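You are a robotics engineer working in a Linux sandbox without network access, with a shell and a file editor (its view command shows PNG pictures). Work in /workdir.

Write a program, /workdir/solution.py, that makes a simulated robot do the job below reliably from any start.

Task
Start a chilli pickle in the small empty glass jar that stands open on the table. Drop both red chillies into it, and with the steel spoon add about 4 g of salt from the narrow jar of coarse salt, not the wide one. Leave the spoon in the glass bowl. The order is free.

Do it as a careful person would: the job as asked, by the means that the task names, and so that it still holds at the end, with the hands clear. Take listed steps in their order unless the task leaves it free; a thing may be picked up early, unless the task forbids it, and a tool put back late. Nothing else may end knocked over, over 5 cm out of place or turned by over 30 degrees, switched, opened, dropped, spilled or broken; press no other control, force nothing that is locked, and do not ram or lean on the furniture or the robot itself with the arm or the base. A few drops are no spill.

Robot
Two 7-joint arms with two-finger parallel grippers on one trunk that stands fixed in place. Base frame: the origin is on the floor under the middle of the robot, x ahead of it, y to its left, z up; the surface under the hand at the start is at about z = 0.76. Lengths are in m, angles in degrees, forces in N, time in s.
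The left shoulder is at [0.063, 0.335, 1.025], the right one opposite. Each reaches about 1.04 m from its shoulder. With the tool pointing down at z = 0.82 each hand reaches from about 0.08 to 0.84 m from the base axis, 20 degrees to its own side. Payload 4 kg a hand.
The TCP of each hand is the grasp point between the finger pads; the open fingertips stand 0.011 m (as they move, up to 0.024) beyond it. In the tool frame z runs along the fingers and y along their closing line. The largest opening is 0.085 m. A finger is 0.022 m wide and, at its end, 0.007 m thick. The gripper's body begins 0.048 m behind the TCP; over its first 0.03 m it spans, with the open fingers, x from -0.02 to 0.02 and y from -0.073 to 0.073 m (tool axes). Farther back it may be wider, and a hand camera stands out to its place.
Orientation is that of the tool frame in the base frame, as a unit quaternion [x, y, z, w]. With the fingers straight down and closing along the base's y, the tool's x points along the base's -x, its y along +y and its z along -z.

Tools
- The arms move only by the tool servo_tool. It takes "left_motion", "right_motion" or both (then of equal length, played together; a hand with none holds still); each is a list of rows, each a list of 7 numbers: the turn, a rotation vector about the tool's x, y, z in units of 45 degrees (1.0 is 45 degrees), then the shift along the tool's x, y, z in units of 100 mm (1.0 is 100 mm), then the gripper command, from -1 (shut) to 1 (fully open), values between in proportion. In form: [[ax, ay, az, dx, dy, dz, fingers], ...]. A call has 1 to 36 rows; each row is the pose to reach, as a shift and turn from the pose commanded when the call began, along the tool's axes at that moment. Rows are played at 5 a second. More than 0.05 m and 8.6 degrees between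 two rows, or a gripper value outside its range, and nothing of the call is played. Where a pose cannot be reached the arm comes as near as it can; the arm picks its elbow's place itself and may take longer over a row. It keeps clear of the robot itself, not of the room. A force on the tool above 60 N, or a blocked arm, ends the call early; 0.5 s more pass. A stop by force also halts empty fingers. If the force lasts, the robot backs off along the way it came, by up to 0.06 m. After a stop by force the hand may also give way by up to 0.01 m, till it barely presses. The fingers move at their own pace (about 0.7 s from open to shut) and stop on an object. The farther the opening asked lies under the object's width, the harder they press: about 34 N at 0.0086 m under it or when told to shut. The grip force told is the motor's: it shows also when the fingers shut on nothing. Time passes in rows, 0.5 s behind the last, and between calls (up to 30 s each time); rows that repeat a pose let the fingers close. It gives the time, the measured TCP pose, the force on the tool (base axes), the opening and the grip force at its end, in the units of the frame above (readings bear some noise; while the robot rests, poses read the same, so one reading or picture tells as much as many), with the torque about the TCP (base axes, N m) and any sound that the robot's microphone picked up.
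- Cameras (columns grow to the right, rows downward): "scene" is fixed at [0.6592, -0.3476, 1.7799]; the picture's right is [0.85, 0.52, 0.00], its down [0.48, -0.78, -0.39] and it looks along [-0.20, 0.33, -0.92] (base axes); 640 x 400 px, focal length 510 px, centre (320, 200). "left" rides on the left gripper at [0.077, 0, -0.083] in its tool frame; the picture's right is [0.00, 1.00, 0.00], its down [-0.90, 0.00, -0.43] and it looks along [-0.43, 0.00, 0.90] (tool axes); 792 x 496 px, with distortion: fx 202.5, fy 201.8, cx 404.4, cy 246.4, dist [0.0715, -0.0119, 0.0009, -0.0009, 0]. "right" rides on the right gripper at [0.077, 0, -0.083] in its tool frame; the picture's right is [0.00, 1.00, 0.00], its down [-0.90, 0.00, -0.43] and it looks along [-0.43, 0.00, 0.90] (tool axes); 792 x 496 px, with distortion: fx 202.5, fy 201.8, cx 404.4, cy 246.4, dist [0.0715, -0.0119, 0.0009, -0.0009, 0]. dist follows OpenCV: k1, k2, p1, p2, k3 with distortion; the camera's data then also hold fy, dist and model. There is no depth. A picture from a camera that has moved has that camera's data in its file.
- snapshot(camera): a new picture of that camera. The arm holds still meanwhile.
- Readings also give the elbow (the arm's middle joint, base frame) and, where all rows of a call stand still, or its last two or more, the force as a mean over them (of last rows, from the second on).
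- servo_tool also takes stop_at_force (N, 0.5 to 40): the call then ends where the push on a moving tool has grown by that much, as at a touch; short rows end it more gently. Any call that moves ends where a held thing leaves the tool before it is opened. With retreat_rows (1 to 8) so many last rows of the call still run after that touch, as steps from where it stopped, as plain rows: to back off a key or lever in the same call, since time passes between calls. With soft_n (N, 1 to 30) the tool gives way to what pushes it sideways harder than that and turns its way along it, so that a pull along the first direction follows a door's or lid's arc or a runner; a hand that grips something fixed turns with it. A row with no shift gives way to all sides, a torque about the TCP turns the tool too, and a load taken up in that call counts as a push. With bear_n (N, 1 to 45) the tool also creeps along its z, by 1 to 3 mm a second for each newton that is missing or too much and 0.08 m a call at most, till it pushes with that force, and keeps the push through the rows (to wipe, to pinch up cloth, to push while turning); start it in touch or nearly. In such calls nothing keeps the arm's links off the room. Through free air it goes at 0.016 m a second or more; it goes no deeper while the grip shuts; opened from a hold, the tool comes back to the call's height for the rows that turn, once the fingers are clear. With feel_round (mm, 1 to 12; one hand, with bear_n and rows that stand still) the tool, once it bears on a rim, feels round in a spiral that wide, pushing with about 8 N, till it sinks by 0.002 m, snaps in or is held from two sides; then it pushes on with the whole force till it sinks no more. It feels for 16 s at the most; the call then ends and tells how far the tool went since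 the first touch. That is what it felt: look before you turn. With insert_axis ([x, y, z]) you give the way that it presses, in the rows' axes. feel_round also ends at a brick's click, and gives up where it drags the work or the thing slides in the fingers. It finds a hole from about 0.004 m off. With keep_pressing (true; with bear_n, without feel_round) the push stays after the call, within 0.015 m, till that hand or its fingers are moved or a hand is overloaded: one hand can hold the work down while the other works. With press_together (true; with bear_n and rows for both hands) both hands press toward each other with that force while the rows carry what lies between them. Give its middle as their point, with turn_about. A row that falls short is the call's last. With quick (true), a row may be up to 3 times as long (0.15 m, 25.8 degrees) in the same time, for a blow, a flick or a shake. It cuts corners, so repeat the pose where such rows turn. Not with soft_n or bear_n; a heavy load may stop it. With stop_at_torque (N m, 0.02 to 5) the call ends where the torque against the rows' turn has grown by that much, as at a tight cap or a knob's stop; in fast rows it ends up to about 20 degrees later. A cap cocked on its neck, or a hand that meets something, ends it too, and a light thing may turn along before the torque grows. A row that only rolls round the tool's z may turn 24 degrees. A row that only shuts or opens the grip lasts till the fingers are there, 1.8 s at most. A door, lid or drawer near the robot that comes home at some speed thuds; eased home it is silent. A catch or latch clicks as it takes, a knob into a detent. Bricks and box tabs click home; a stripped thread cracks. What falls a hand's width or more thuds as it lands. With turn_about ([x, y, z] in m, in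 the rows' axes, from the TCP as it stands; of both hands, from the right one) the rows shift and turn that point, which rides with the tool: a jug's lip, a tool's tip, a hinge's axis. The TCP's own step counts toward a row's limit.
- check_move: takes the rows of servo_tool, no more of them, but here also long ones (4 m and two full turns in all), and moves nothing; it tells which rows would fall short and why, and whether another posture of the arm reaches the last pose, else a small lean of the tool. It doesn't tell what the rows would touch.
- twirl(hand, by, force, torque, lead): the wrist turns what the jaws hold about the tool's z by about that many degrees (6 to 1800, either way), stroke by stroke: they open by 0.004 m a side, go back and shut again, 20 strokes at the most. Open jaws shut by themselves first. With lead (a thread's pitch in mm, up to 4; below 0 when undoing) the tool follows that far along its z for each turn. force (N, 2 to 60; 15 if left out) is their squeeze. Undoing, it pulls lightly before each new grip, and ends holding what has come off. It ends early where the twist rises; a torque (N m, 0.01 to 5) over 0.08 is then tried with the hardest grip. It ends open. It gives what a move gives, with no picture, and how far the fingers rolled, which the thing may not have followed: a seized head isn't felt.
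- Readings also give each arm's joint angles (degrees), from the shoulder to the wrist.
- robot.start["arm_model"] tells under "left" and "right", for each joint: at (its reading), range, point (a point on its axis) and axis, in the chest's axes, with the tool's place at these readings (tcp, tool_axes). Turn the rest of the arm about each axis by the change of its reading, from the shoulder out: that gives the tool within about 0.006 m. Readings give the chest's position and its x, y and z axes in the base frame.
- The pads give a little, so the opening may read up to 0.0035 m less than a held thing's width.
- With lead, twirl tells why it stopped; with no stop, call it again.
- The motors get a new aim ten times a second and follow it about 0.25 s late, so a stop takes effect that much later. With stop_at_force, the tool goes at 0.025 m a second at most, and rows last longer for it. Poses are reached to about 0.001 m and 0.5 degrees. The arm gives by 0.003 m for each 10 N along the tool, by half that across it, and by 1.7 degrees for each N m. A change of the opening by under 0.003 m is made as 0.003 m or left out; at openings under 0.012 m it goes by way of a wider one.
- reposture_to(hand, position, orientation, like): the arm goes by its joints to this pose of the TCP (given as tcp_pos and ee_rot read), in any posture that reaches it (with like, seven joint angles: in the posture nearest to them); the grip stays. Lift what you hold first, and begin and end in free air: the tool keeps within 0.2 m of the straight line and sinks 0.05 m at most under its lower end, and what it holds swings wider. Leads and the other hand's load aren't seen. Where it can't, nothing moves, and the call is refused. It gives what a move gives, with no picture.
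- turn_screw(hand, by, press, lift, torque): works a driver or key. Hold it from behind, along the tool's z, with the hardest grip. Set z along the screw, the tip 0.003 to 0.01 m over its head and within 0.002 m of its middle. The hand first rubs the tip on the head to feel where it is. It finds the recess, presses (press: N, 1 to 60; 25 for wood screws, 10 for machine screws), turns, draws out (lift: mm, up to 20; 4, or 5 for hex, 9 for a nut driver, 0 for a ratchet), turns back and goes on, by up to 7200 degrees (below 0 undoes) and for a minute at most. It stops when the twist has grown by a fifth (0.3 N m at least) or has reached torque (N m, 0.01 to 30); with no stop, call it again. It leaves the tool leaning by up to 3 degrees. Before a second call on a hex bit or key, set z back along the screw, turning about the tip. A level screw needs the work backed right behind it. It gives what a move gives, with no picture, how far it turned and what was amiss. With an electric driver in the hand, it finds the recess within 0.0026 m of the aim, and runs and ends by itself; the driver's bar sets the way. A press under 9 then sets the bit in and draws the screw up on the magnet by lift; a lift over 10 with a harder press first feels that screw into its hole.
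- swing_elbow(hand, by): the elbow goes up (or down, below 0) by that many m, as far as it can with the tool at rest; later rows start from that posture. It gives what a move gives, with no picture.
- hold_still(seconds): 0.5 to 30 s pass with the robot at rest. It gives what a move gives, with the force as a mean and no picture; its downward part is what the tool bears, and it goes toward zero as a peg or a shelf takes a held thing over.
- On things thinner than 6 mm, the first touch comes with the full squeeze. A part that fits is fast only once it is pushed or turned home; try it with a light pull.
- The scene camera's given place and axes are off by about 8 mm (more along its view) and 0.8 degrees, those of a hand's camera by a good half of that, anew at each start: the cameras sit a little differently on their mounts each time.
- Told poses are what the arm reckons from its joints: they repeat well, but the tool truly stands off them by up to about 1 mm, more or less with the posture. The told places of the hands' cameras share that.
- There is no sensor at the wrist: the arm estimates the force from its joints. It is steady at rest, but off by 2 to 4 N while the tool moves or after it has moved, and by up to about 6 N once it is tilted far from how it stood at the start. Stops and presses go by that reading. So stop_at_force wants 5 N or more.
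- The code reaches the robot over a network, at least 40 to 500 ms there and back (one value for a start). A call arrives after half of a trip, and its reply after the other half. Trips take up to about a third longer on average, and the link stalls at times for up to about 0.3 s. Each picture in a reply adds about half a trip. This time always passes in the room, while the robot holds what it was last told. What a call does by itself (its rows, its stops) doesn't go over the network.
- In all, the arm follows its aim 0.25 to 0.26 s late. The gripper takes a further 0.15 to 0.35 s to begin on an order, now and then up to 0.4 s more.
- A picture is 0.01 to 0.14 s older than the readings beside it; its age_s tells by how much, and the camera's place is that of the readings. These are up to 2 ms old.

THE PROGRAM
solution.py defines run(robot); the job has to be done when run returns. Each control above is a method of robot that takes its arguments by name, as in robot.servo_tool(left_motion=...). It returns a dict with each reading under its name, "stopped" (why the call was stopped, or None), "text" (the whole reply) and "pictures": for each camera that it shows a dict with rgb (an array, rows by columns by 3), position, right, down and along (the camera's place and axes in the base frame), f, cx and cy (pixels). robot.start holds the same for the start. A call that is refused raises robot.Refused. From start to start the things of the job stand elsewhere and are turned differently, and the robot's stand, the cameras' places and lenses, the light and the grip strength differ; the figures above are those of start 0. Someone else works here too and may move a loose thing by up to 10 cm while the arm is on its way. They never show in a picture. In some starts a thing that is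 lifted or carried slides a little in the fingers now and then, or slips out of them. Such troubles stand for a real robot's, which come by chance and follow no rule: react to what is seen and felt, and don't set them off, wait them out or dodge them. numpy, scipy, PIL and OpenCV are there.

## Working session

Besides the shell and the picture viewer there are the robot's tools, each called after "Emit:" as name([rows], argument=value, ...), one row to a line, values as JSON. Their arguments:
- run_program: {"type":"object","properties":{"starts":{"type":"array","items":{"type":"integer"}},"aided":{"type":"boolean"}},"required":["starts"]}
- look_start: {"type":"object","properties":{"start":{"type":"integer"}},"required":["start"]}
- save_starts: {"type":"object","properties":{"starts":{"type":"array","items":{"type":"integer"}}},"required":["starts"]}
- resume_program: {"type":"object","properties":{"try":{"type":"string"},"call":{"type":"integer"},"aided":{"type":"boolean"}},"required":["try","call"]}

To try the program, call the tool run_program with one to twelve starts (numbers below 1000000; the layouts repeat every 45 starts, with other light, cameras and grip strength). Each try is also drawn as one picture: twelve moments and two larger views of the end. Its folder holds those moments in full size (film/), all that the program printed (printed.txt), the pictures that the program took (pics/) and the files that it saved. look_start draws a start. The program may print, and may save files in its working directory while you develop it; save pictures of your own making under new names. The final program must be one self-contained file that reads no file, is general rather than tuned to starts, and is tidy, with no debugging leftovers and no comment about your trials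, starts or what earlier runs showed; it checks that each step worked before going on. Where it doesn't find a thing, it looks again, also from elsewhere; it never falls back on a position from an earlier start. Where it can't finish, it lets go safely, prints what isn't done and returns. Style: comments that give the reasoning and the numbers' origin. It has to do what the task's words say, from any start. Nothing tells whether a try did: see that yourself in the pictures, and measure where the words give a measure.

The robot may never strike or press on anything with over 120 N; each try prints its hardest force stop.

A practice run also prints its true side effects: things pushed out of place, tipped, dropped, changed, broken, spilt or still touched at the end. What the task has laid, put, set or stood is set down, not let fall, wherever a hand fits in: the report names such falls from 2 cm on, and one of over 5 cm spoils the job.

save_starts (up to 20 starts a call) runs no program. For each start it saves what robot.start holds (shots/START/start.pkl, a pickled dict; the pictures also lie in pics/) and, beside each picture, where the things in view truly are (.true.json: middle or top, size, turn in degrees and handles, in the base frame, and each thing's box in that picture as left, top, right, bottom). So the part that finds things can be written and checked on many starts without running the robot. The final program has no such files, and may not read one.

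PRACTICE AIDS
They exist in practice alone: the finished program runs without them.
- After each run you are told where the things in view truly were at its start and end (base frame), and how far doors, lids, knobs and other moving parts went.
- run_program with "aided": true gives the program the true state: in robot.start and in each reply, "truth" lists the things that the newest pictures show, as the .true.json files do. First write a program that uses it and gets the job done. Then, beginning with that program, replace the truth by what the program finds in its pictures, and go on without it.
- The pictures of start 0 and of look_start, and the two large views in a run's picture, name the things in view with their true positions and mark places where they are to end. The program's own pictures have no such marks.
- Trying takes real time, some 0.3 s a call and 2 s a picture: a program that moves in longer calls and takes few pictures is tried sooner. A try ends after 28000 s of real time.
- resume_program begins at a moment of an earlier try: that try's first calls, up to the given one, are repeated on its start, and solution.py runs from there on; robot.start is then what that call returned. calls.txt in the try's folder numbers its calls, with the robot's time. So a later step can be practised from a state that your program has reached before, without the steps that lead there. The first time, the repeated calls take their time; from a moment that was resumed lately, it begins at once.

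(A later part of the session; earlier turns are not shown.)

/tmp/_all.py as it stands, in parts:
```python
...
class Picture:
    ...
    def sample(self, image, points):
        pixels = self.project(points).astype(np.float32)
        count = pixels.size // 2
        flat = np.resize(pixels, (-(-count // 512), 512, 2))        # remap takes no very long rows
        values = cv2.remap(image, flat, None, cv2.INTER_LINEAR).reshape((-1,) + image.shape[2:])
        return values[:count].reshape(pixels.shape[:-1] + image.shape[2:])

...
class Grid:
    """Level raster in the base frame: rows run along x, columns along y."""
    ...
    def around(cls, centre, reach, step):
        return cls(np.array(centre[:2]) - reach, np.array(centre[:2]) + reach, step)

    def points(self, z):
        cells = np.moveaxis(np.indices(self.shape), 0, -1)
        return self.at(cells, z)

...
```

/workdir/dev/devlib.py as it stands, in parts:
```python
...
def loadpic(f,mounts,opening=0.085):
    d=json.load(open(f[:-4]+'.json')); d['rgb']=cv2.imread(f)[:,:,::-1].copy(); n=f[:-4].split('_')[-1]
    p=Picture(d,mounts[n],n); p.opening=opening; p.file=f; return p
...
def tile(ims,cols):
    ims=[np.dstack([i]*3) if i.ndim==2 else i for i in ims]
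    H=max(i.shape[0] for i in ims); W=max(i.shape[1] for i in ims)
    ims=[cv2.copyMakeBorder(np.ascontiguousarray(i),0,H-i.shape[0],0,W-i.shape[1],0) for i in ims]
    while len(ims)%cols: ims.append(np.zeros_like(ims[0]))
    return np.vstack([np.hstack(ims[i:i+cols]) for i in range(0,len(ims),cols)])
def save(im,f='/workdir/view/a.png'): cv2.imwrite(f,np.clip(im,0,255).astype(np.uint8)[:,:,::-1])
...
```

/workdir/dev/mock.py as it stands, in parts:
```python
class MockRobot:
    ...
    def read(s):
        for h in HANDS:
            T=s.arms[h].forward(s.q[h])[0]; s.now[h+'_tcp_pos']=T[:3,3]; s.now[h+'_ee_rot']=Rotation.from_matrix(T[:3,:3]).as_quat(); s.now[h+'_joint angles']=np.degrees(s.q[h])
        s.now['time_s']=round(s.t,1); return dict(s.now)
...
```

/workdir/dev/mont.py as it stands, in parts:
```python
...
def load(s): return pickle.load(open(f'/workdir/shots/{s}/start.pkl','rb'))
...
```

Emit:
run_program(starts=[3,5,7,8], aided=true)

```text
start 3: the program ran to its end; ended at 189 s after 96 calls; force stops 0; side effects: salt jar tipped; spilled 6 ml or g; salt jar was pushed out of place; salt jar is still touched; spoon is still touched; something was spilt; picture: runs/012_start3/film.png
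truly, at the start (base frame, m): chilli middle [0.395, -0.054, 0.763], turned 85.0 degrees; empty jar middle [0.633, -0.161, 0.819], turned -79.0 degrees; chilli middle [0.263, -0.256, 0.764], turned -55.0 degrees; spoon middle [0.683, 0.16, 0.8], turned 13.0 degrees; salt jar middle [0.83, 0.035, 0.821], turned -155.0 degrees; glass bowl middle [0.638, 0.158, 0.787], turned -90.0 degrees; candle middle [0.49, 0.165, 0.782], turned -90.0 degrees; chilli middle [0.509, -0.203, 0.764], turned -90.0 degrees; chilli middle [0.509, -0.273, 0.763], turned -95.0 degrees; chilli middle [0.508, -0.335, 0.763], turned -89.0 degrees; ginger slice middle [0.504, 0.047, 0.773], turned -170.0 degrees; turmeric slice middle [0.497, -0.114, 0.767], turned 50.0 degrees; ginger slice middle [0.502, 0.048, 0.768], turned -90.0 degrees; turmeric slice middle [0.526, -0.122, 0.769], turned -20.0 degrees; turmeric slice middle [0.519, -0.097, 0.773], turned -170.0 degrees; ginger slice middle [0.499, 0.019, 0.768], turned -20.0 degrees
truly, at the end (base frame, m): empty jar middle [0.633, -0.161, 0.819], turned -79.0 degrees; chilli middle [0.263, -0.256, 0.764], turned -55.0 degrees; spoon middle [0.746, 0.042, 0.876], turned -121.0 degrees; salt jar middle [0.717, 0.213, 1.009], turned 176.0 degrees; glass bowl middle [0.638, 0.158, 0.787], turned -90.0 degrees; leafy twig middle [0.634, 0.082, 0.766], turned -90.0 degrees; ginger slice middle [0.533, 0.04, 0.768], turned 120.0 degrees; red pepper spike middle [0.745, -0.2, 0.77], turned -90.0 degrees; white saucer middle [0.515, 0.03, 0.769], turned -90.0 degrees; ginger slice middle [0.504, 0.047, 0.773], turned -170.0 degrees; ginger slice middle [0.499, 0.019, 0.768], turned -20.0 degrees; blue saucer middle [0.515, -0.105, 0.769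], turned -90.0 degrees; chopping board middle [0.887, -0.173, 0.764], turned -92.0 degrees; chopstick middle [0.85, -0.215, 0.77], turned -131.0 degrees; chopstick middle [0.893, -0.186, 0.77], turned -128.0 degrees; candle middle [0.49, 0.165, 0.782], turned -90.0 degrees

start 5: the program ran to its end; ended at 206 s after 96 calls; force stops 0; side effects: salt jar tipped; spilled 6 ml or g; salt jar was pushed out of place; salt jar is still touched; spoon is still touched; something was spilt; picture: runs/012_start5/film.png
truly, at the start (base frame, m): chilli middle [0.331, -0.124, 0.763], turned -177.0 degrees; empty jar middle [0.87, -0.073, 0.819], turned 153.0 degrees; chilli middle [0.391, -0.39, 0.764], turned -154.0 degrees; spoon middle [0.733, 0.11, 0.8], turned 13.0 degrees; salt jar middle [0.818, 0.228, 0.821], turned 152.0 degrees; glass bowl middle [0.688, 0.108, 0.787], turned -90.0 degrees; candle middle [0.54, 0.115, 0.782], turned -90.0 degrees; ginger slice middle [0.554, -0.002, 0.773], turned -170.0 degrees; ginger slice middle [0.552, -0.002, 0.768], turned -90.0 degrees; lemon wedge middle [0.571, 0.332, 0.77], turned -85.0 degrees; ginger slice middle [0.549, -0.031, 0.768], turned -20.0 degrees; white saucer middle [0.565, -0.02, 0.769], turned -90.0 degrees; ginger slice middle [0.583, -0.01, 0.768], turned 120.0 degrees; lemon wedge middle [0.602, 0.331, 0.771], turned -88.0 degrees; ginger slice middle [0.577, -0.041, 0.767], turned 50.0 degrees; lemon wedge middle [0.572, 0.377, 0.77], turned -98.0 degrees
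truly, at the end (base frame, m): chilli middle [0.331, -0.124, 0.763], turned -177.0 degrees; empty jar middle [0.887, -0.082, 0.82], turned 135.0 degrees; spoon middle [0.698, -0.013, 0.884], turned -135.0 degrees; salt jar middle [0.701, 0.293, 1.009], turned 136.0 degrees; glass bowl middle [0.688, 0.108, 0.787], turned -90.0 degrees; leafy twig middle [0.684, 0.032, 0.766], turned -90.0 degrees; ginger slice middle [0.577, -0.041, 0.767], turned 50.0 degrees; ginger slice middle [0.583, -0.01, 0.768], turned 120.0 degrees; white saucer middle [0.565, -0.02, 0.769], turned -90.0 degrees; ginger slice middle [0.554, -0.002, 0.773], turned -170.0 degrees; ginger slice middle [0.549, -0.031, 0.768], turned -20.0 degrees; ginger slice middle [0.552, -0.002, 0.768], turned -90.0 degrees; turmeric slice middle [0.569, -0.147, 0.773], turned -170.0 degrees; turmeric slice middle [0.552, -0.13, 0.768], turned 120.0 degrees; turmeric slice middle [0.567, -0.15, 0.768], turned -90.0 degrees; blue saucer middle [0.565, -0.155, 0.769], turned -90.0 degrees

start 7: the program ran to its end; ended at 202 s after 99 calls; force stops 0; side effects: salt jar tipped; spilled 7 ml or g; salt jar was pushed out of place; salt jar is still touched; spoon is still touched; something was spilt; picture: runs/012_start7/film.png
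truly, at the start (base frame, m): chilli middle [0.316, -0.014, 0.763], turned -58.0 degrees; empty jar middle [0.849, -0.075, 0.819], turned -19.0 degrees; chilli middle [0.287, -0.255, 0.764], turned 92.0 degrees; spoon middle [0.683, 0.11, 0.8], turned 13.0 degrees; salt jar middle [0.904, 0.263, 0.821], turned 176.0 degrees; glass bowl middle [0.638, 0.108, 0.787], turned -90.0 degrees; turmeric slice middle [0.497, -0.164, 0.767], turned 50.0 degrees; turmeric slice middle [0.519, -0.147, 0.773], turned -170.0 degrees; turmeric slice middle [0.502, -0.13, 0.768], turned 120.0 degrees; turmeric slice middle [0.526, -0.172, 0.769], turned -20.0 degrees; turmeric slice middle [0.517, -0.15, 0.768], turned -90.0 degrees; blue saucer middle [0.515, -0.155, 0.769], turned -90.0 degrees; chilli middle [0.509, -0.253, 0.764], turned -90.0 degrees; chilli middle [0.509, -0.323, 0.763], turned -95.0 degrees; ginger slice middle [0.499, -0.031, 0.768], turned -20.0 degrees; ginger slice middle [0.527, -0.041, 0.767], turned 50.0 degrees
truly, at the end (base frame, m): chilli middle [0.316, -0.014, 0.763], turned -58.0 degrees; empty jar middle [0.851, -0.071, 0.819], turned -12.0 degrees; chilli middle [0.287, -0.255, 0.764], turned 92.0 degrees; spoon middle [0.674, 0.09, 0.889], turned -142.0 degrees; salt jar middle [0.674, 0.2, 1.012], turned 85.0 degrees; glass bowl middle [0.638, 0.108, 0.787], turned -90.0 degrees; leafy twig middle [0.634, 0.032, 0.766], turned -90.0 degrees; ginger slice middle [0.533, -0.01, 0.768], turned 120.0 degrees; ginger slice middle [0.504, -0.002, 0.773], turned -170.0 degrees; white saucer middle [0.515, -0.02, 0.769], turned -90.0 degrees; ginger slice middle [0.527, -0.041, 0.767], turned 50.0 degrees; ginger slice middle [0.502, -0.002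, 0.768], turned -90.0 degrees; candle middle [0.49, 0.115, 0.782], turned -90.0 degrees; ginger slice middle [0.499, -0.031, 0.768], turned -20.0 degrees; turmeric slice middle [0.519, -0.147, 0.773], turned -170.0 degrees; lemon wedge middle [0.582, 0.332, 0.77], turned -100.0 degrees

start 8: the program crashed; ended at 65 s after 27 calls; force stops 0; side effects: none; picture: runs/012_start8/film.png
truly, at the start (base frame, m): chilli middle [0.41, 0.039, 0.763], turned -6.0 degrees; empty jar middle [0.635, -0.004, 0.819], turned 68.0 degrees; chilli middle [0.411, -0.291, 0.764], turned -23.0 degrees; spoon middle [0.683, 0.21, 0.8], turned 13.0 degrees; salt jar middle [0.796, 0.047, 0.821], turned -34.0 degrees; glass bowl middle [0.638, 0.208, 0.787], turned -90.0 degrees; candle middle [0.49, 0.215, 0.782], turned -90.0 degrees; ginger slice middle [0.504, 0.098, 0.773], turned -170.0 degrees; ginger slice middle [0.502, 0.098, 0.768], turned -90.0 degrees; ginger slice middle [0.499, 0.069, 0.768], turned -20.0 degrees; white saucer middle [0.515, 0.08, 0.769], turned -90.0 degrees; ginger slice middle [0.533, 0.09, 0.768], turned 120.0 degrees; ginger slice middle [0.527, 0.059, 0.767], turned 50.0 degrees; turmeric slice middle [0.497, -0.064, 0.767], turned 50.0 degrees; chilli middle [0.509, -0.153, 0.764], turned -90.0 degrees; turmeric slice middle [0.519, -0.047, 0.773], turned -170.0 degrees
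truly, at the end (base frame, m): chilli middle [0.41, 0.039, 0.763], turned -6.0 degrees; empty jar middle [0.635, -0.004, 0.819], turned 68.0 degrees; chilli middle [0.411, -0.291, 0.764], turned -23.0 degrees; spoon middle [0.605, 0.183, 0.799], turned -138.0 degrees; salt jar middle [0.796, 0.047, 0.821], turned -34.0 degrees; glass bowl middle [0.638, 0.208, 0.787], turned -90.0 degrees; ginger slice middle [0.504, 0.098, 0.773], turned -170.0 degrees; ginger slice middle [0.533, 0.09, 0.768], turned 120.0 degrees; ginger slice middle [0.502, 0.098, 0.768], turned -90.0 degrees; white saucer middle [0.515, 0.08, 0.769], turned -90.0 degrees; leafy twig middle [0.634, 0.132, 0.766], turned -90.0 degrees; candle middle [0.49, 0.215, 0.782], turned -90.0 degrees; ginger slice middle [0.527, 0.059, 0.767], turned 50.0 degrees; ginger slice middle [0.499, 0.069, 0.768], turned -20.0 degrees; blue saucer middle [0.515, -0.055, 0.769], turned -90.0 degrees; turmeric slice middle [0.497, -0.064, 0.767], turned 50.0 degrees
Traceback (most recent call last):
  File "solution.py", line 1348, in run
    J.take_spoon(spoon); status(J, 'spoon')
    ~~~~~~~~~~~~^^^^^^^
  File "solution.py", line 1143, in take_spoon
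    self.go("right", up, step=0.02)
    ~~~~~~~^^^^^^^^^^^^^^^^^^^^^^^^
  File "solution.py", line 934, in go
    self.feel(hand, arrived)
    ~~~~~~~~~^^^^^^^^^^^^^^^
  File "solution.py", line 954, in feel
    raise Slipped("the %s slipped out of the %s hand" % (name, h))
<run_path>.Slipped: the spoon slipped out of the right hand
```

```bash
cd /workdir; cat runs/012_start8/log.txt | tail -8; tail -5 runs/012_start8/calls.txt; for s in 3 5; do echo == $s; cat runs/012_start$s/log.txt | cut -c1-170; done
```

```text
   spoon [ 7.3819  5.6336  0.0563 24.591   0.0001] 0.4
      pic 6 left 33.1  ['view', 'still_there', 'turn_spoon']
   check glass bowl [0.638  0.208  0.8114] [-0.0004  0.0002  0.    ] 0.65 [[0.638, 0.208, 0.787]]
   spoon [ 5.7139  6.3407  0.0608 24.6886 -0.0004] 0.33
   elbow right [-0.036  0.024  0.015] [ 34.  46. -14. 127.  -7. -58.  12.] (np.float64(0.0008549032141929501), np.float64(0.02513961896871709)) 57.7
      pic 7 right 57.7  ['view', 'still_there', 'take_spoon']
   check glass bowl [0.6385 0.2087 0.8114] [0.0005 0.0007 0.    ] 0.59 [[0.638, 0.208, 0.787]]
   spoon [216.0632   7.4769   0.0641  26.8226   0.0005] 0.3
23 57.9 s snapshot
24 60.2 s servo_tool
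25 61.6 s servo_tool
26 63.2 s servo_tool
27 64.9 s hold_still
== 3
      pic 0 left 0.0  ['__init__', 'run', '<module>']
      pic 1 right 0.0  ['__init__', 'run', '<module>']
      pic 2 left 5.1  ['look_from', 'survey', 'run']
      pic 3 right 10.7  ['look_from', 'survey', 'run']
      pic 4 right 12.7  ['look_from', 'survey', 'run']
      pic 5 left 15.1  ['look_from', 'survey', 'run']
salt jar [0.8278 0.0336 0.8835] 0.61
glass bowl [0.637  0.1564 0.8114] 0.47
empty jar [ 0.6314 -0.1622  0.878 ] 0.53
survey 15.1 [-2, 33, -9, 87, -8, 13, 16] [4, 23, -10, 104, -19, 6, 26] 0.0851 0.0851
   spoon [ 6.5868  6.6845  0.059  24.0613  0.0005] 0.55
      pic 6 left 31.8  ['view', 'still_there', 'turn_spoon']
   check glass bowl [0.6373 0.157  0.8114] [0.0003 0.0005 0.    ] 0.55 [[0.638, 0.158, 0.787]]
   spoon [ 6.2987  6.5147  0.0607 24.9466 -0.0006] 0.4
   elbow right [-0.052  0.052  0.018] [ 40.  44.  -2. 134.  -2. -63.   2.] (np.float64(0.0009426850884450461), np.float64(0.10956158916354104)) 55.8
      pic 7 right 55.8  ['view', 'still_there', 'take_spoon']
   check glass bowl [0.6358 0.1552 0.8114] [-0.0015 -0.0018  0.    ] 0.63 [[0.638, 0.158, 0.787]]
   spoon [215.2437   5.7416   0.0618  26.1901   0.0006] 0.45
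spoon 64.3 [-13, -1, -13, 121, -2, 20, 2] [-29, 32, 2, 112, 97, -78, -38] 0.0851 0.0131
      pic 8 right 64.3  ['see_held_spoon', 'run', '<module>']
   held spoon False [ 0.0015 -0.0004 -0.0168  0.902   0.2979] 0.4 [ 0.0002 -0.0012  0.1513]
      pic 9 left 67.5  ['view', 'still_there', 'come_to']
   check salt jar [0.8291 0.0342 0.8835] [0.0013 0.0005 0.    ] 0.72 [[0.83, 0.035, 0.821]]
jar 74.2 [3, 53, -20, 86, 26, -25, -2] [-29, 32, 2, 112, 97, -78, -38] 0.0752 0.0131
      pic 10 left 74.2  ['see_held_jar', 'run', '<module>']
   held jar [ 0.0678  0.0004 -0.0235 20.6241] 0.42 [0.42, 0.42, 0.19, 0.42, 0.32, 0.23, 0.41]
   stations [0.1 0.1 0.1 0.6 1.2 1.3] [0.69 0.02 1.03] -7
tilted 79.8 [18, 29, 3, 88, 26, 30, 49] [-29, 32, 2, 112, 97, -78, -38] 0.0752 0.0131
      pic 11 left 81.5  ['see_held_jar', 'enter', 'run']
   held jar [ 0.0682  0.0009 -0.0232 20.7027] 0.4 [0.4, 0.4, 0.4, 0.4, 0.19, 0.19, 0.31]
      pic 12 right 81.5  ['see_held_spoon', 'enter', 'run']
   held spoon False [ 0.0027 -0.0004 -0.0179  0.7485  0.5324] 0.54 [ 0.0009 -0.002   0.1501]
      pic 13 left 85.2 empty ['show', 'enter', 'run']
   held spoon True [ 0.0016 -0.0006 -0.0119  0.0607  0.7367] 0.4 [-0.0022 -0.0027  0.1561]
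      pic 14 left 90.5 scoop 0.068 ['show', 'scoop', 'run']
   held spoon True [ 0.0016 -0.0008 -0.0116  0.7682  0.4546] 0.42 [-0.0002 -0.0021  0.1564]
scooped 90.5 [35, 34, 7, 80, 30, 39, 35] [-12, 56, -6, 76, 99, -84, -50] 0.0752 0.0131
      pic 15 left 96.0 scoop 0.072 ['show', 'scoop', 'run']
   held spoon True [ 0.0017 -0.0008 -0.012   1.9958  0.3673] 0.39 [ 0.0036 -0.0019  0.1561]
scooped 96.0 [34, 34, 7, 80, 30, 39, 35] [-12, 56, -6, 75, 99, -84, -50] 0.0752 0.0131
      pic 16 left 101.5 scoop 0.076 ['show', 'scoop', 'run']
   held spoon True [ 0.0012 -0.0012 -0.0121  3.3306  0.3732] 0.39 [ 0.0069 -0.0022  0.1559]
scooped 101.5 [34, 34, 7, 80, 30, 39, 35] [-12, 55, -6, 74, 100, -84, -52] 0.0752 0.0131
      pic 17 left 105.5 shed 30 ['show', 'shed', 'run']
   held spoon True [ 0.0008 -0.0014 -0.0117  3.5909  0.1974] 0.37 [ 0.0073 -0.0019  0.1562]
      pic 18 left 110.2 shed 42 ['show', 'shed', 'run']
   held spoon True [ 0.0008 -0.0019 -0.0116  3.7426  0.102 ] 0.41 [ 0.0078 -0.0022  0.1563]
      pic 19 left 115.7 shed 54 ['show', 'shed', 'run']
   held spoon True [ 0.0002 -0.0019 -0.0117  3.967   0.152 ] 0.41 [ 0.0078 -0.0024  0.1562]
      pic 20 right 120.8  ['view', 'still_there', 'come_to']
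   check empty jar [ 0.631  -0.1631  0.878 ] [-0.0003 -0.0009  0.    ] 0.46 [[0.633, -0.161, 0.819]]
      pic 21 right 122.1  ['view', 'still_there', 'come_to']
   check empty jar [ 0.6311 -0.1627  0.878 ] [0.0001 0.0005 0.    ] 0.54 [[0.633, -0.161, 0.819]]
dumped 127.8 [18, 29, 2, 88, 27, 30, 48] [-25, 27, -4, 110, 109, -58, 61] 0.0752 0.0131
      pic 22 right 130.5 count ['view', 'still_there', 'dump']
   check empty jar [ 0.631  -0.1627  0.878 ] [-0.0001 -0.0001  0.    ] 0.74 [[0.633, -0.161, 0.819]]
count 130.5 [18, 29, 2, 88, 27, 30, 48] [2, 35, 2, 105, 82, -25, 10] 0.0752 0.0131
      pic 23 left 133.4  ['see_held_jar', 'enter', 'run']
   held jar [ 0.069   0.0006 -0.0232 20.9312] 0.39 [0.38, 0.38, 0.38, 0.17, 0.29, 0.39, 0.3]
      pic 24 right 133.4  ['see_held_spoon', 'enter', 'run']
   held spoon False [-0.0009 -0.0011 -0.015   4.4122  0.2027] 0.5 [ 0.008  -0.0017  0.1528]
      pic 25 left 136.9 empty ['show', 'enter', 'run']
   held spoon True [-0.0007 -0.0013 -0.0119  4.1499  0.5048] 0.43 [ 0.0075 -0.0028  0.1559]
      pic 26 left 142.4 scoop 0.076 ['show', 'scoop', 'run']
   held spoon True [-0.0009 -0.0013 -0.0117  5.9513  0.0763] 0.38 [ 0.0125 -0.0016  0.1558]
scooped 142.4 [34, 33, 6, 80, 31, 39, 35] [-11, 54, -5, 75, 101, -83, -52] 0.0752 0.0131
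      pic 27 right 147.4  ['view', 'still_there', 'come_to']
   check empty jar [ 0.6313 -0.1635  0.878 ] [ 0.0003 -0.0007  0.    ] 0.49 [[0.633, -0.161, 0.819]]
      pic 28 right 148.7  ['view', 'still_there', 'come_to']
   check empty jar [ 0.6315 -0.1629  0.878 ] [0.0003 0.0006 0.    ] 0.58 [[0.633, -0.161, 0.819]]
dumped 154.4 [17, 29, 2, 88, 28, 30, 48] [-23, 26, -1, 112, 105, -58, 64] 0.0752 0.0131
      pic 29 right 156.9 count ['view', 'still_there', 'dump']
   check empty jar [ 0.6311 -0.1628  0.878 ] [-0.0004  0.0001  0.    ] 0.72 [[0.633, -0.161, 0.819]]
count 156.9 [17, 29, 2, 88, 28, 30, 48] [2, 35, 4, 105, 84, -25, 9] 0.0752 0.0131
      pic 30 left 159.9  ['see_held_jar', 'enter', 'run']
   held jar [ 0.0686  0.0009 -0.0234 20.8655] 0.4 [0.39, 0.39, 0.18, 0.39, 0.18, 0.3, 0.4]
      pic 31 right 159.9  ['see_held_spoon', 'enter', 'run']
   held spoon False [-0.0019 -0.0008 -0.0155  6.5879  0.3474] 0.5 [ 0.0134 -0.0018  0.1519]
      pic 32 left 163.4 empty ['show', 'enter', 'run']
   held spoon True [-0.0021 -0.001  -0.012   7.0088  0.5841] 0.42 [ 0.0144 -0.0027  0.1552]
      pic 33 left 169.2 scoop 0.081 ['show', 'scoop', 'run']
   held spoon True [-0.0027 -0.0012 -0.0119  8.2168  0.2259] 0.39 [ 0.0173 -0.0018  0.1549]
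scooped 169.2 [34, 33, 7, 80, 30, 39, 35] [-10, 52, -3, 74, 102, -82, -54] 0.0752 0.0131
spot [ 0.66333052 -0.01606873  0.        ] 0.10991173222353473
spilled 182.3 [18, 29, 3, 88, 27, 30, 48] [47, 24, 39, 130, 45, -40, 76] 0.0752 0.0131
      pic 34 right 185.3 spill ['run', '<module>', '_run_code']
      pic 35 right 186.9 spill ['run', '<module>', '_run_code']
      pic 36 right 188.4 spill ['run', '<module>', '_run_code']
end 188.4 [18, 29, 3, 88, 27, 30, 48] [22, 42, 7, 89, 98, -26, -11] 0.0752 0.0131
== 5
      pic 0 left 0.0  ['__init__', 'run', '<module>']
      pic 1 right 0.0  ['__init__', 'run', '<module>']
      pic 2 left 5.2  ['look_from', 'survey', 'run']
      pic 3 right 10.7  ['look_from', 'survey', 'run']
      pic 4 right 13.3  ['look_from', 'survey', 'run']
      pic 5 left 16.8  ['look_from', 'survey', 'run']
salt jar [0.8174 0.2279 0.8835] 0.56
glass bowl [0.6885 0.1071 0.8114] 0.46
empty jar [ 0.8708 -0.0737  0.878 ] 0.55
survey 16.8 [-5, 33, -14, 87, 3, 13, 6] [4, 23, -10, 104, -24, 6, 32] 0.0851 0.0851
   spoon [ 6.5446  7.1608  0.0592 24.155   0.0005] 0.52
      pic 6 left 34.9  ['view', 'still_there', 'turn_spoon']
   check glass bowl [0.6883 0.1071 0.8114] [-0.0003 -0.      0.    ] 0.57 [[0.688, 0.108, 0.787]]
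   spoon [ 6.5037  6.1857  0.0618 24.7977 -0.0008] 0.32
   elbow right [-0.014  0.231  0.14 ] [ -6.  49. -15. 110.  73. -46. -18.] (np.float64(0.0001600983684805584), np.float64(0.09525831021746932)) 60.7
      pic 7 right 60.7  ['view', 'still_there', 'take_spoon']
   check glass bowl [0.6883 0.1082 0.8114] [0.     0.0011 0.    ] 0.61 [[0.688, 0.108, 0.787]]
   spoon [239.0859   6.0104   0.0599  25.0217   0.0009] 0.5
spoon 69.6 [-14, -1, -14, 121, -2, 20, 2] [-37, 32, -10, 112, 100, -72, -38] 0.0851 0.0131
      pic 8 right 69.6  ['see_held_spoon', 'run', '<module>']
   held spoon False [ 0.0016 -0.0001 -0.0182 -0.4927 -0.1011] 0.45 [-0.0039  0.0002  0.1497]
      pic 9 left 72.8  ['view', 'still_there', 'come_to']
   check salt jar [0.8174 0.2278 0.8835] [ 0.     -0.0001  0.    ] 0.65 [[0.818, 0.228, 0.821]]
jar 79.8 [6, 45, -2, 101, 0, -36, 2] [-37, 32, -10, 112, 100, -72, -38] 0.0747 0.0131
      pic 10 left 79.8  ['see_held_jar', 'run', '<module>']
   held jar [ 0.0683  0.0001 -0.023  20.8286] 0.6 [0.6, 0.6, 0.6, 0.6, 0.6, 0.36, 0.51]
   stations [0.2 0.2 0.2 0.8 1.4 1.5] [0.7  0.1  1.03] 0
tilted 85.5 [11, 26, 2, 93, 29, 29, 46] [-37, 32, -10, 112, 100, -72, -38] 0.0747 0.0131
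      pic 11 left 87.8  ['see_held_jar', 'enter', 'run']
   held jar [ 0.0678  0.0004 -0.0226 20.8515] 0.59 [0.59, 0.59, 0.51, 0.59, 0.27, 0.4, 0.59]
      pic 12 right 87.8  ['see_held_spoon', 'enter', 'run']
   held spoon False [ 0.0023  0.0001 -0.02   -0.1433  0.2987] 0.45 [-0.0021 -0.0007  0.148 ]
      pic 13 left 93.1 empty ['show', 'enter', 'run']
   held spoon True [ 0.0016  0.0002 -0.0168 -1.6289 -0.2757] 0.36 [-0.0072  0.001   0.151 ]
      pic 14 left 98.5 scoop 0.068 ['show', 'scoop', 'run']
   held spoon True [ 0.0009  0.0002 -0.017  -1.3674 -0.4792] 0.39 [-0.0071  0.0016  0.1509]
scooped 98.5 [28, 30, 6, 85, 33, 38, 32] [-8, 64, -18, 60, 107, -80, -59] 0.0743 0.0131
      pic 15 left 104.3 scoop 0.072 ['show', 'scoop', 'run']
   held spoon True [ 0.0004 -0.     -0.0177 -1.3786 -0.3769] 0.39 [-0.0076  0.0011  0.1502]
scooped 104.3 [28, 30, 6, 85, 33, 38, 32] [-9, 64, -18, 59, 107, -80, -60] 0.0743 0.0131
      pic 16 left 110.1 scoop 0.076 ['show', 'scoop', 'run']
   held spoon True [-0.0002 -0.0001 -0.0177 -2.9781 -0.3275] 0.38 [-0.0129  0.0009  0.1498]
scooped 110.1 [28, 30, 6, 85, 33, 38, 32] [-8, 64, -18, 59, 107, -80, -60] 0.0743 0.0131
      pic 17 left 114.4 shed 30 ['show', 'shed', 'run']
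   held spoon True [-0.0005  0.     -0.0187 -3.1637 -0.5063] 0.4 [-0.0138  0.0015  0.1488]
      pic 18 left 119.7 shed 42 ['show', 'shed', 'run']
   held spoon True [-0.0004 -0.0001 -0.0174 -3.0467 -0.2558] 0.39 [-0.0133  0.0006  0.1501]
      pic 19 left 125.9 shed 54 ['show', 'shed', 'run']
   held spoon True [-0.0001 -0.0001 -0.0183 -3.1778 -0.3818] 0.41 [-0.0134  0.001   0.1492]
      pic 20 right 131.2  ['view', 'still_there', 'come_to']
   check empty jar [ 0.8703 -0.0738  0.878 ] [-0.0005 -0.0001  0.    ] 0.43 [[0.87, -0.073, 0.819]]
      pic 21 right 133.1  ['view', 'still_there', 'come_to']
   check empty jar [ 0.8703 -0.0726  0.878 ] [0.     0.0012 0.    ] 0.59 [[0.87, -0.073, 0.819]]
dumped 139.4 [10, 26, 1, 93, 30, 29, 46] [-9, 58, -9, 47, 131, -65, 17] 0.0741 0.0131
      pic 22 right 142.1 count ['view', 'still_there', 'dump']
   check empty jar [ 0.8698 -0.0729  0.878 ] [-0.0006 -0.0003  0.    ] 0.67 [[0.87, -0.073, 0.819]]
count 142.1 [10, 26, 1, 93, 30, 29, 46] [8, 61, 3, 52, 115, -26, -43] 0.0741 0.0131
      pic 23 left 145.3  ['see_held_jar', 'enter', 'run']
   held jar [ 0.0694  0.0001 -0.0209 21.1829] 0.61 [0.61, 0.61, 0.61, 0.61, 0.61, 0.4, 0.61]
      pic 24 right 145.3  ['see_held_spoon', 'enter', 'run']
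   held spoon False [ 0.0014 -0.0001 -0.0167 -5.6497  0.4181] 0.39 [-0.0191 -0.0013  0.1501]
      pic 25 left 149.6 empty ['show', 'enter', 'run']
   held spoon True [ 0.0011 -0.0002 -0.018  -6.1344 -0.3115] 0.4 [-0.0209  0.0007  0.1486]
      pic 26 left 155.3 scoop 0.076 ['show', 'scoop', 'run']
   held spoon True [ 0.0007 -0.     -0.0177 -6.875  -0.2656] 0.37 [-0.0234  0.0008  0.1486]
scooped 155.3 [28, 30, 5, 85, 34, 39, 31] [-10, 67, -21, 59, 106, -81, -57] 0.0741 0.0131
      pic 27 right 160.6  ['view', 'still_there', 'come_to']
   check empty jar [ 0.8705 -0.0739  0.878 ] [ 0.0007 -0.001   0.    ] 0.31 [[0.87, -0.073, 0.819]]
      pic 28 right 162.3  ['view', 'still_there', 'come_to']
   check empty jar [ 0.8704 -0.0733  0.878 ] [-0.0001  0.0006  0.    ] 0.51 [[0.87, -0.073, 0.819]]
dumped 168.5 [10, 26, 1, 93, 31, 29, 45] [-8, 61, -6, 38, 131, -73, 14] 0.0741 0.0131
      pic 29 right 171.3 count ['view', 'still_there', 'dump']
   check empty jar [ 0.8817 -0.0713  0.878 ] [0.0113 0.002  0.    ] 0.09 [[0.89, -0.069, 0.82]]
count 171.3 [10, 26, 1, 93, 31, 29, 45] [7, 61, 3, 52, 114, -26, -41] 0.0741 0.0131
      pic 30 left 174.7  ['see_held_jar', 'enter', 'run']
   held jar [ 0.0696 -0.0001 -0.0207 21.2407] 0.59 [0.59, 0.59, 0.59, 0.59, 0.59, 0.38, 0.26]
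      pic 31 right 174.7  ['see_held_spoon', 'enter', 'run']
   held spoon False [ 0.0029 -0.0003 -0.0171 -9.6511  0.3314] 0.34 [-0.0292 -0.0013  0.1479]
      pic 32 left 179.2 empty ['show', 'enter', 'run']
   held spoon True [  0.003   -0.0001  -0.0178 -10.3099  -0.1589] 0.39 [-0.031   0.0003  0.1467]
      pic 33 left 185.2 scoop 0.081 ['show', 'scoop', 'run']
   held spoon True [  0.0031  -0.0002  -0.0175 -11.5358  -0.1332] 0.38 [-0.0344  0.0002  0.1463]
scooped 185.2 [29, 30, 6, 85, 33, 38, 32] [-10, 69, -22, 60, 104, -82, -54] 0.0741 0.0131
spot [ 0.72004824 -0.15984198  0.        ] 0.1099953673314468
spilled 199.3 [11, 26, 2, 93, 29, 29, 46] [-18, 32, -6, 101, 108, -42, -168] 0.0741 0.0129
      pic 34 right 201.9 spill ['run', '<module>', '_run_code']
      pic 35 right 203.8 spill ['run', '<module>', '_run_code']
      pic 36 right 205.6 spill ['run', '<module>', '_run_code']
end 205.6 [11, 26, 2, 93, 29, 29, 46] [20, 34, 0, 104, 63, -12, -124] 0.0741 0.0129
```

View /workdir/runs/012_start5/film.png

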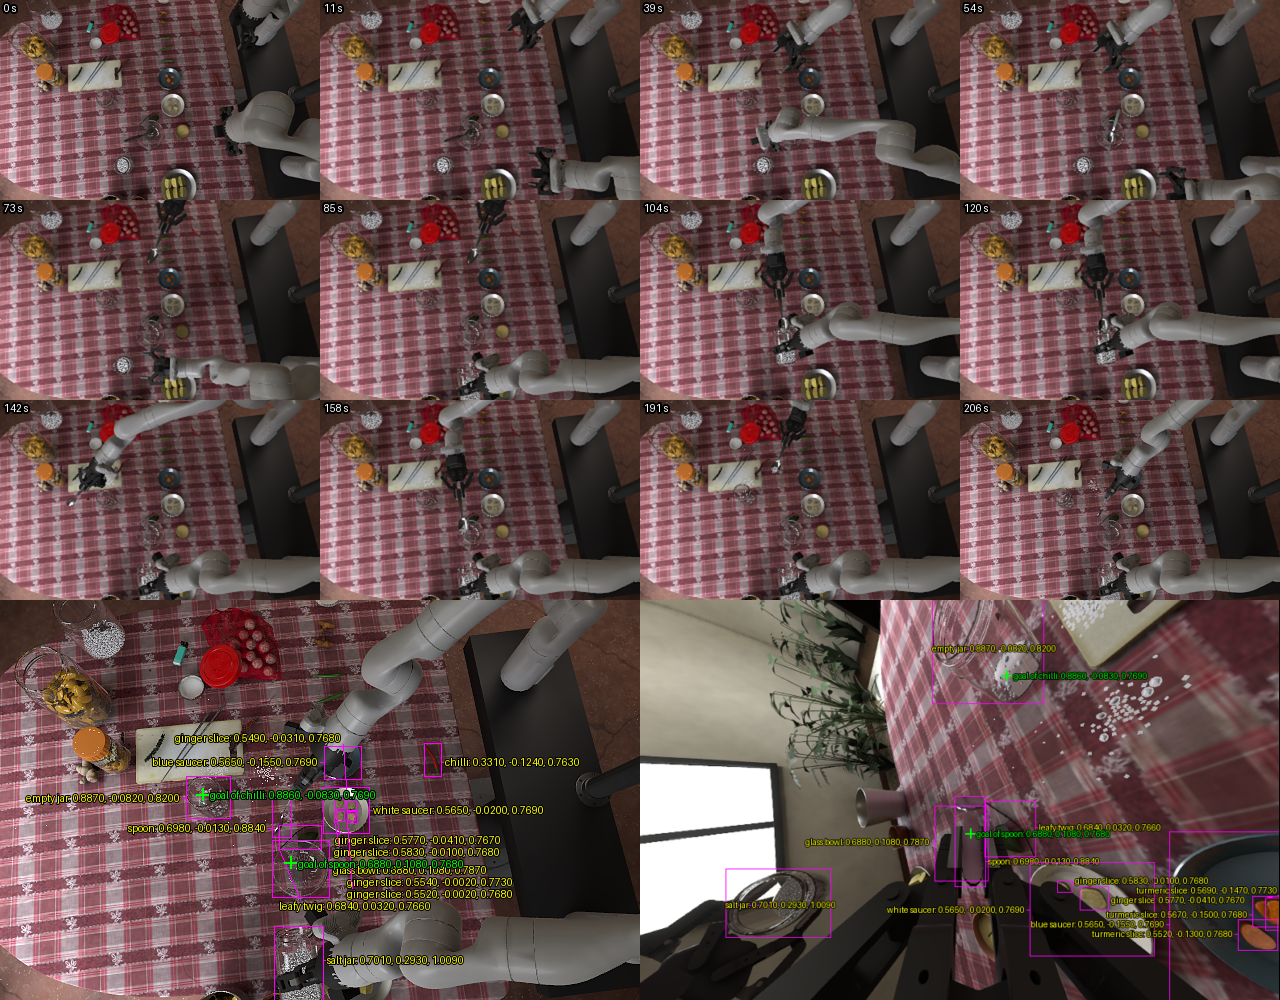

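```bash
cd /workdir && grep -v "pic " runs/012_start7/log.txt | cut -c1-150; cat >> dev/devlib.py <<'E'
def metapics(s,run):
    """pictures of a run that saved metas.pkl, in the order taken"""
    d=f'/workdir/runs/{run}_start{s}'; M=pickle.load(open(d+'/metas.pkl','rb'))
    files=[f for f in sorted(glob.glob(d+'/pics/*.png')) if 'scene' not in f]; out=[]
    for k,m in enumerate(M):
        cand=[f for f in files if f.endswith(m['name']+'.png')]
        f=min(cand,key=lambda f:np.linalg.norm(np.array(json.load(open(f[:-4]+'.json'))['position'])-m['told'][:3,3])>1e-6); files.remove(f)
        p=loadpic(f,{m['name']:(m['mount'] if k>5 else [x for x in M if x['name']==m['name']][-1]['mount']).copy()},m['opening']); p.tool=m['tools'][m['name']]; p.m=m; p.tag=m['tag']; p.k=k; p.s=s; out.append(p)
    return out
E
cat > /tmp/a.py <<'E'
exec(open('/workdir/dev/devlib.py').read())
ims=[]
for s in (3,5,7):
    P=[p for p in metapics(s,'012') if p.tag=='spill']
    a=[]
    c=np.array({3:(.663,-.016),5:(.72,-.16),7:(.6866,-.0624)}[s]); 
    for l in open(f'/workdir/runs/012_start{s}/log.txt'):
        if l.startswith('spot'): c=np.array(l[6:].split(']')[0].split(),float)[:2]
    g=Grid.around(c+[0.015,0.015],0.085,0.00025)
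    for p in P: ims.append(p.sample(p.rgb,g.points(0.762)))
save(np.clip(tile(ims,3)*1.3,0,255))
E
python3 /tmp/a.py
```

```text
salt jar [0.9047 0.2625 0.8835] 0.36
glass bowl [0.6388 0.107  0.8114] 0.5
empty jar [ 0.8496 -0.0745  0.878 ] 0.67
survey 16.0 [-2, 33, -9, 87, -7, 13, 15] [1, 23, -14, 104, -9, 6, 17] 0.0853 0.0853
   spoon [ 6.3239  6.6623  0.0589 23.4502  0.0004] 0.51
   check glass bowl [0.6396 0.107  0.8114] [ 0.0009 -0.      0.    ] 0.61 [[0.638, 0.108, 0.787]]
   spoon [ 6.6097  5.9651  0.0604 24.7731 -0.001 ] 0.39
   elbow right [-0.035  0.124  0.031] [  9.  45. -10. 133.  34. -59.   5.] (np.float64(0.0007141977264797956), np.float64(0.19038940308498897)) 56.1
   check glass bowl [0.6383 0.1083 0.8114] [-0.0013  0.0013  0.    ] 0.62 [[0.638, 0.108, 0.787]]
   spoon [227.6285   4.3816   0.0545  21.7951   0.0007] 0.31
spoon 64.4 [-11, -1, -10, 121, -1, 20, 2] [-33, 32, -4, 112, 99, -75, -38] 0.0853 0.0127
   held spoon False [ 0.0002 -0.0001 -0.0188 -2.1467 -0.0067] 0.38 [-0.0101 -0.0001  0.1489]
   check salt jar [0.9053 0.2635 0.8835] [0.0006 0.001  0.    ] 0.42 [[0.904, 0.263, 0.821]]
jar 79.1 [17, 60, -6, 59, -95, -48, 75] [-33, 32, -4, 112, 99, -75, -38] 0.0755 0.0127
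   held jar [ 0.0667  0.0001 -0.0269 27.2783] 0.51 [0.51, 0.51, 0.26, 0.51, 0.42, 0.42, 0.42]
   stations [0.5 0.6 0.7 0.8 0.8 0.9] [0.6  0.03 1.03] -25
tilted 85.7 [2, 25, -20, 96, 43, 28, 50] [-33, 32, -4, 112, 99, -75, -38] 0.0755 0.0127
   held jar [ 0.066   0.     -0.0267 27.4915] 0.6 [0.6, 0.6, 0.6, 0.46, 0.31, 0.59, 0.4]
   held spoon False [ 0.0036  0.0002 -0.0191 -3.6816 -0.0594] 0.4 [-0.0112  0.0004  0.1483]
   held spoon True [ 0.0027  0.0002 -0.021  -3.8943 -0.7961] 0.38 [-0.0127  0.0025  0.1463]
   held spoon True [ 0.0026 -0.     -0.0204 -3.342  -0.7443] 0.37 [-0.0111  0.0022  0.1471]
scooped 96.5 [22, 24, -15, 97, 50, 36, 30] [-19, 43, -16, 123, 76, -74, -12] 0.0755 0.0127
   held spoon True [ 0.0026 -0.0001 -0.0208 -2.795  -0.8994] 0.38 [-0.0096  0.0025  0.1468]
scooped 101.8 [22, 24, -15, 97, 50, 36, 30] [-20, 43, -17, 123, 77, -73, -12] 0.0755 0.0127
   held spoon True [ 0.0021 -0.0005 -0.0213 -1.3765 -0.8575] 0.36 [-0.006   0.0021  0.1465]
scooped 107.0 [22, 24, -15, 97, 50, 36, 30] [-21, 42, -18, 123, 77, -72, -12] 0.0755 0.0127
   held spoon True [ 0.0018 -0.0006 -0.0206 -1.2422 -1.0083] 0.39 [-0.0059  0.0023  0.1472]
   held spoon True [ 0.0016 -0.0009 -0.0202 -0.9895 -1.0481] 0.37 [-0.0053  0.0022  0.1477]
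   held spoon True [ 0.0015 -0.001  -0.0203 -1.1352 -1.0644] 0.37 [-0.0058  0.0022  0.1476]
   check empty jar [ 0.8487 -0.0748  0.878 ] [-0.0009 -0.0004  0.    ] 0.54 [[0.849, -0.075, 0.819]]
   check empty jar [ 0.8488 -0.075   0.878 ] [ 0.0001 -0.0002  0.    ] 0.6 [[0.849, -0.075, 0.819]]
dumped 133.8 [3, 24, -19, 96, 43, 28, 50] [-7, 53, -2, 56, 124, -62, 24] 0.0755 0.0127
   check empty jar [ 0.8491 -0.0743  0.878 ] [0.0003 0.0008 0.    ] 0.76 [[0.849, -0.075, 0.819]]
count 136.4 [3, 24, -19, 96, 43, 28, 50] [9, 60, 5, 57, 106, -26, -34] 0.0755 0.0127
   held jar [ 0.0667  0.0003 -0.0263 26.9691] 0.62 [0.62, 0.62, 0.58, 0.5, 0.33, 0.41, 0.3]
   held spoon False [ 0.0042 -0.0006 -0.0203 -1.7737 -0.3338] 0.44 [-0.005   0.0004  0.1475]
   held spoon True [ 0.0037 -0.0009 -0.0208 -2.1649 -1.1571] 0.36 [-0.0066  0.0024  0.1469]
   held spoon True [ 0.0037 -0.0012 -0.0214 -1.1846 -1.2909] 0.35 [-0.0037  0.0026  0.1465]
scooped 148.3 [22, 24, -15, 96, 49, 36, 31] [-26, 44, -26, 122, 79, -66, -12] 0.0755 0.0127
   check empty jar [ 0.8482 -0.0744  0.878 ] [-0.0008 -0.0001  0.    ] 0.54 [[0.849, -0.075, 0.819]]
   check empty jar [ 0.8491 -0.0747  0.878 ] [ 0.0009 -0.0003  0.    ] 0.61 [[0.849, -0.075, 0.819]]
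dumped 160.6 [2, 25, -19, 96, 42, 28, 51] [-10, 54, -10, 55, 130, -60, 21] 0.0755 0.0127
   check empty jar [ 0.8515 -0.0707  0.878 ] [0.0024 0.004  0.    ] 0.78 [[0.851, -0.071, 0.819]]
   check empty jar [ 0.8516 -0.0709  0.878 ] [ 0.0001 -0.0002  0.    ] 0.76 [[0.851, -0.071, 0.819]]
count 164.0 [2, 25, -19, 96, 42, 28, 51] [6, 60, -1, 57, 113, -24, -37] 0.0755 0.0127
   elbow right [0.015 0.136 0.028] [-17.  41. -13. 122.  77. -74. -15.] (np.float64(0.0005153267572149967), np.float64(0.10619677640804137)) 169.5
   held jar [ 0.0667  0.0003 -0.0266 27.319 ] 0.62 [0.62, 0.62, 0.61, 0.51, 0.41, 0.31, 0.62]
   held spoon False [ 0.0047 -0.0011 -0.0244  0.097  -0.5108] 0.46 [0.0009 0.0004 0.1436]
   held spoon True [ 0.0034 -0.0014 -0.0212 -0.7041 -1.3903] 0.33 [-0.0027  0.0027  0.1466]
   held spoon True [ 0.0034 -0.0016 -0.0193  1.4747 -0.7677] 0.32 [0.0037 0.0007 0.1487]
scooped 179.1 [23, 24, -14, 96, 49, 36, 31] [-18, 40, -15, 122, 78, -72, -16] 0.0755 0.0127
spot [ 0.68704497 -0.0623913   0.        ] 0.10999599288319097
spilled 191.9 [3, 24, -18, 96, 42, 28, 50] [-11, 36, -6, 94, 114, -54, 49] 0.0755 0.0127
end 202.1 [3, 24, -18, 96, 42, 28, 50] [28, 38, -1, 108, 28, -25, -80] 0.0755 0.0127
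```

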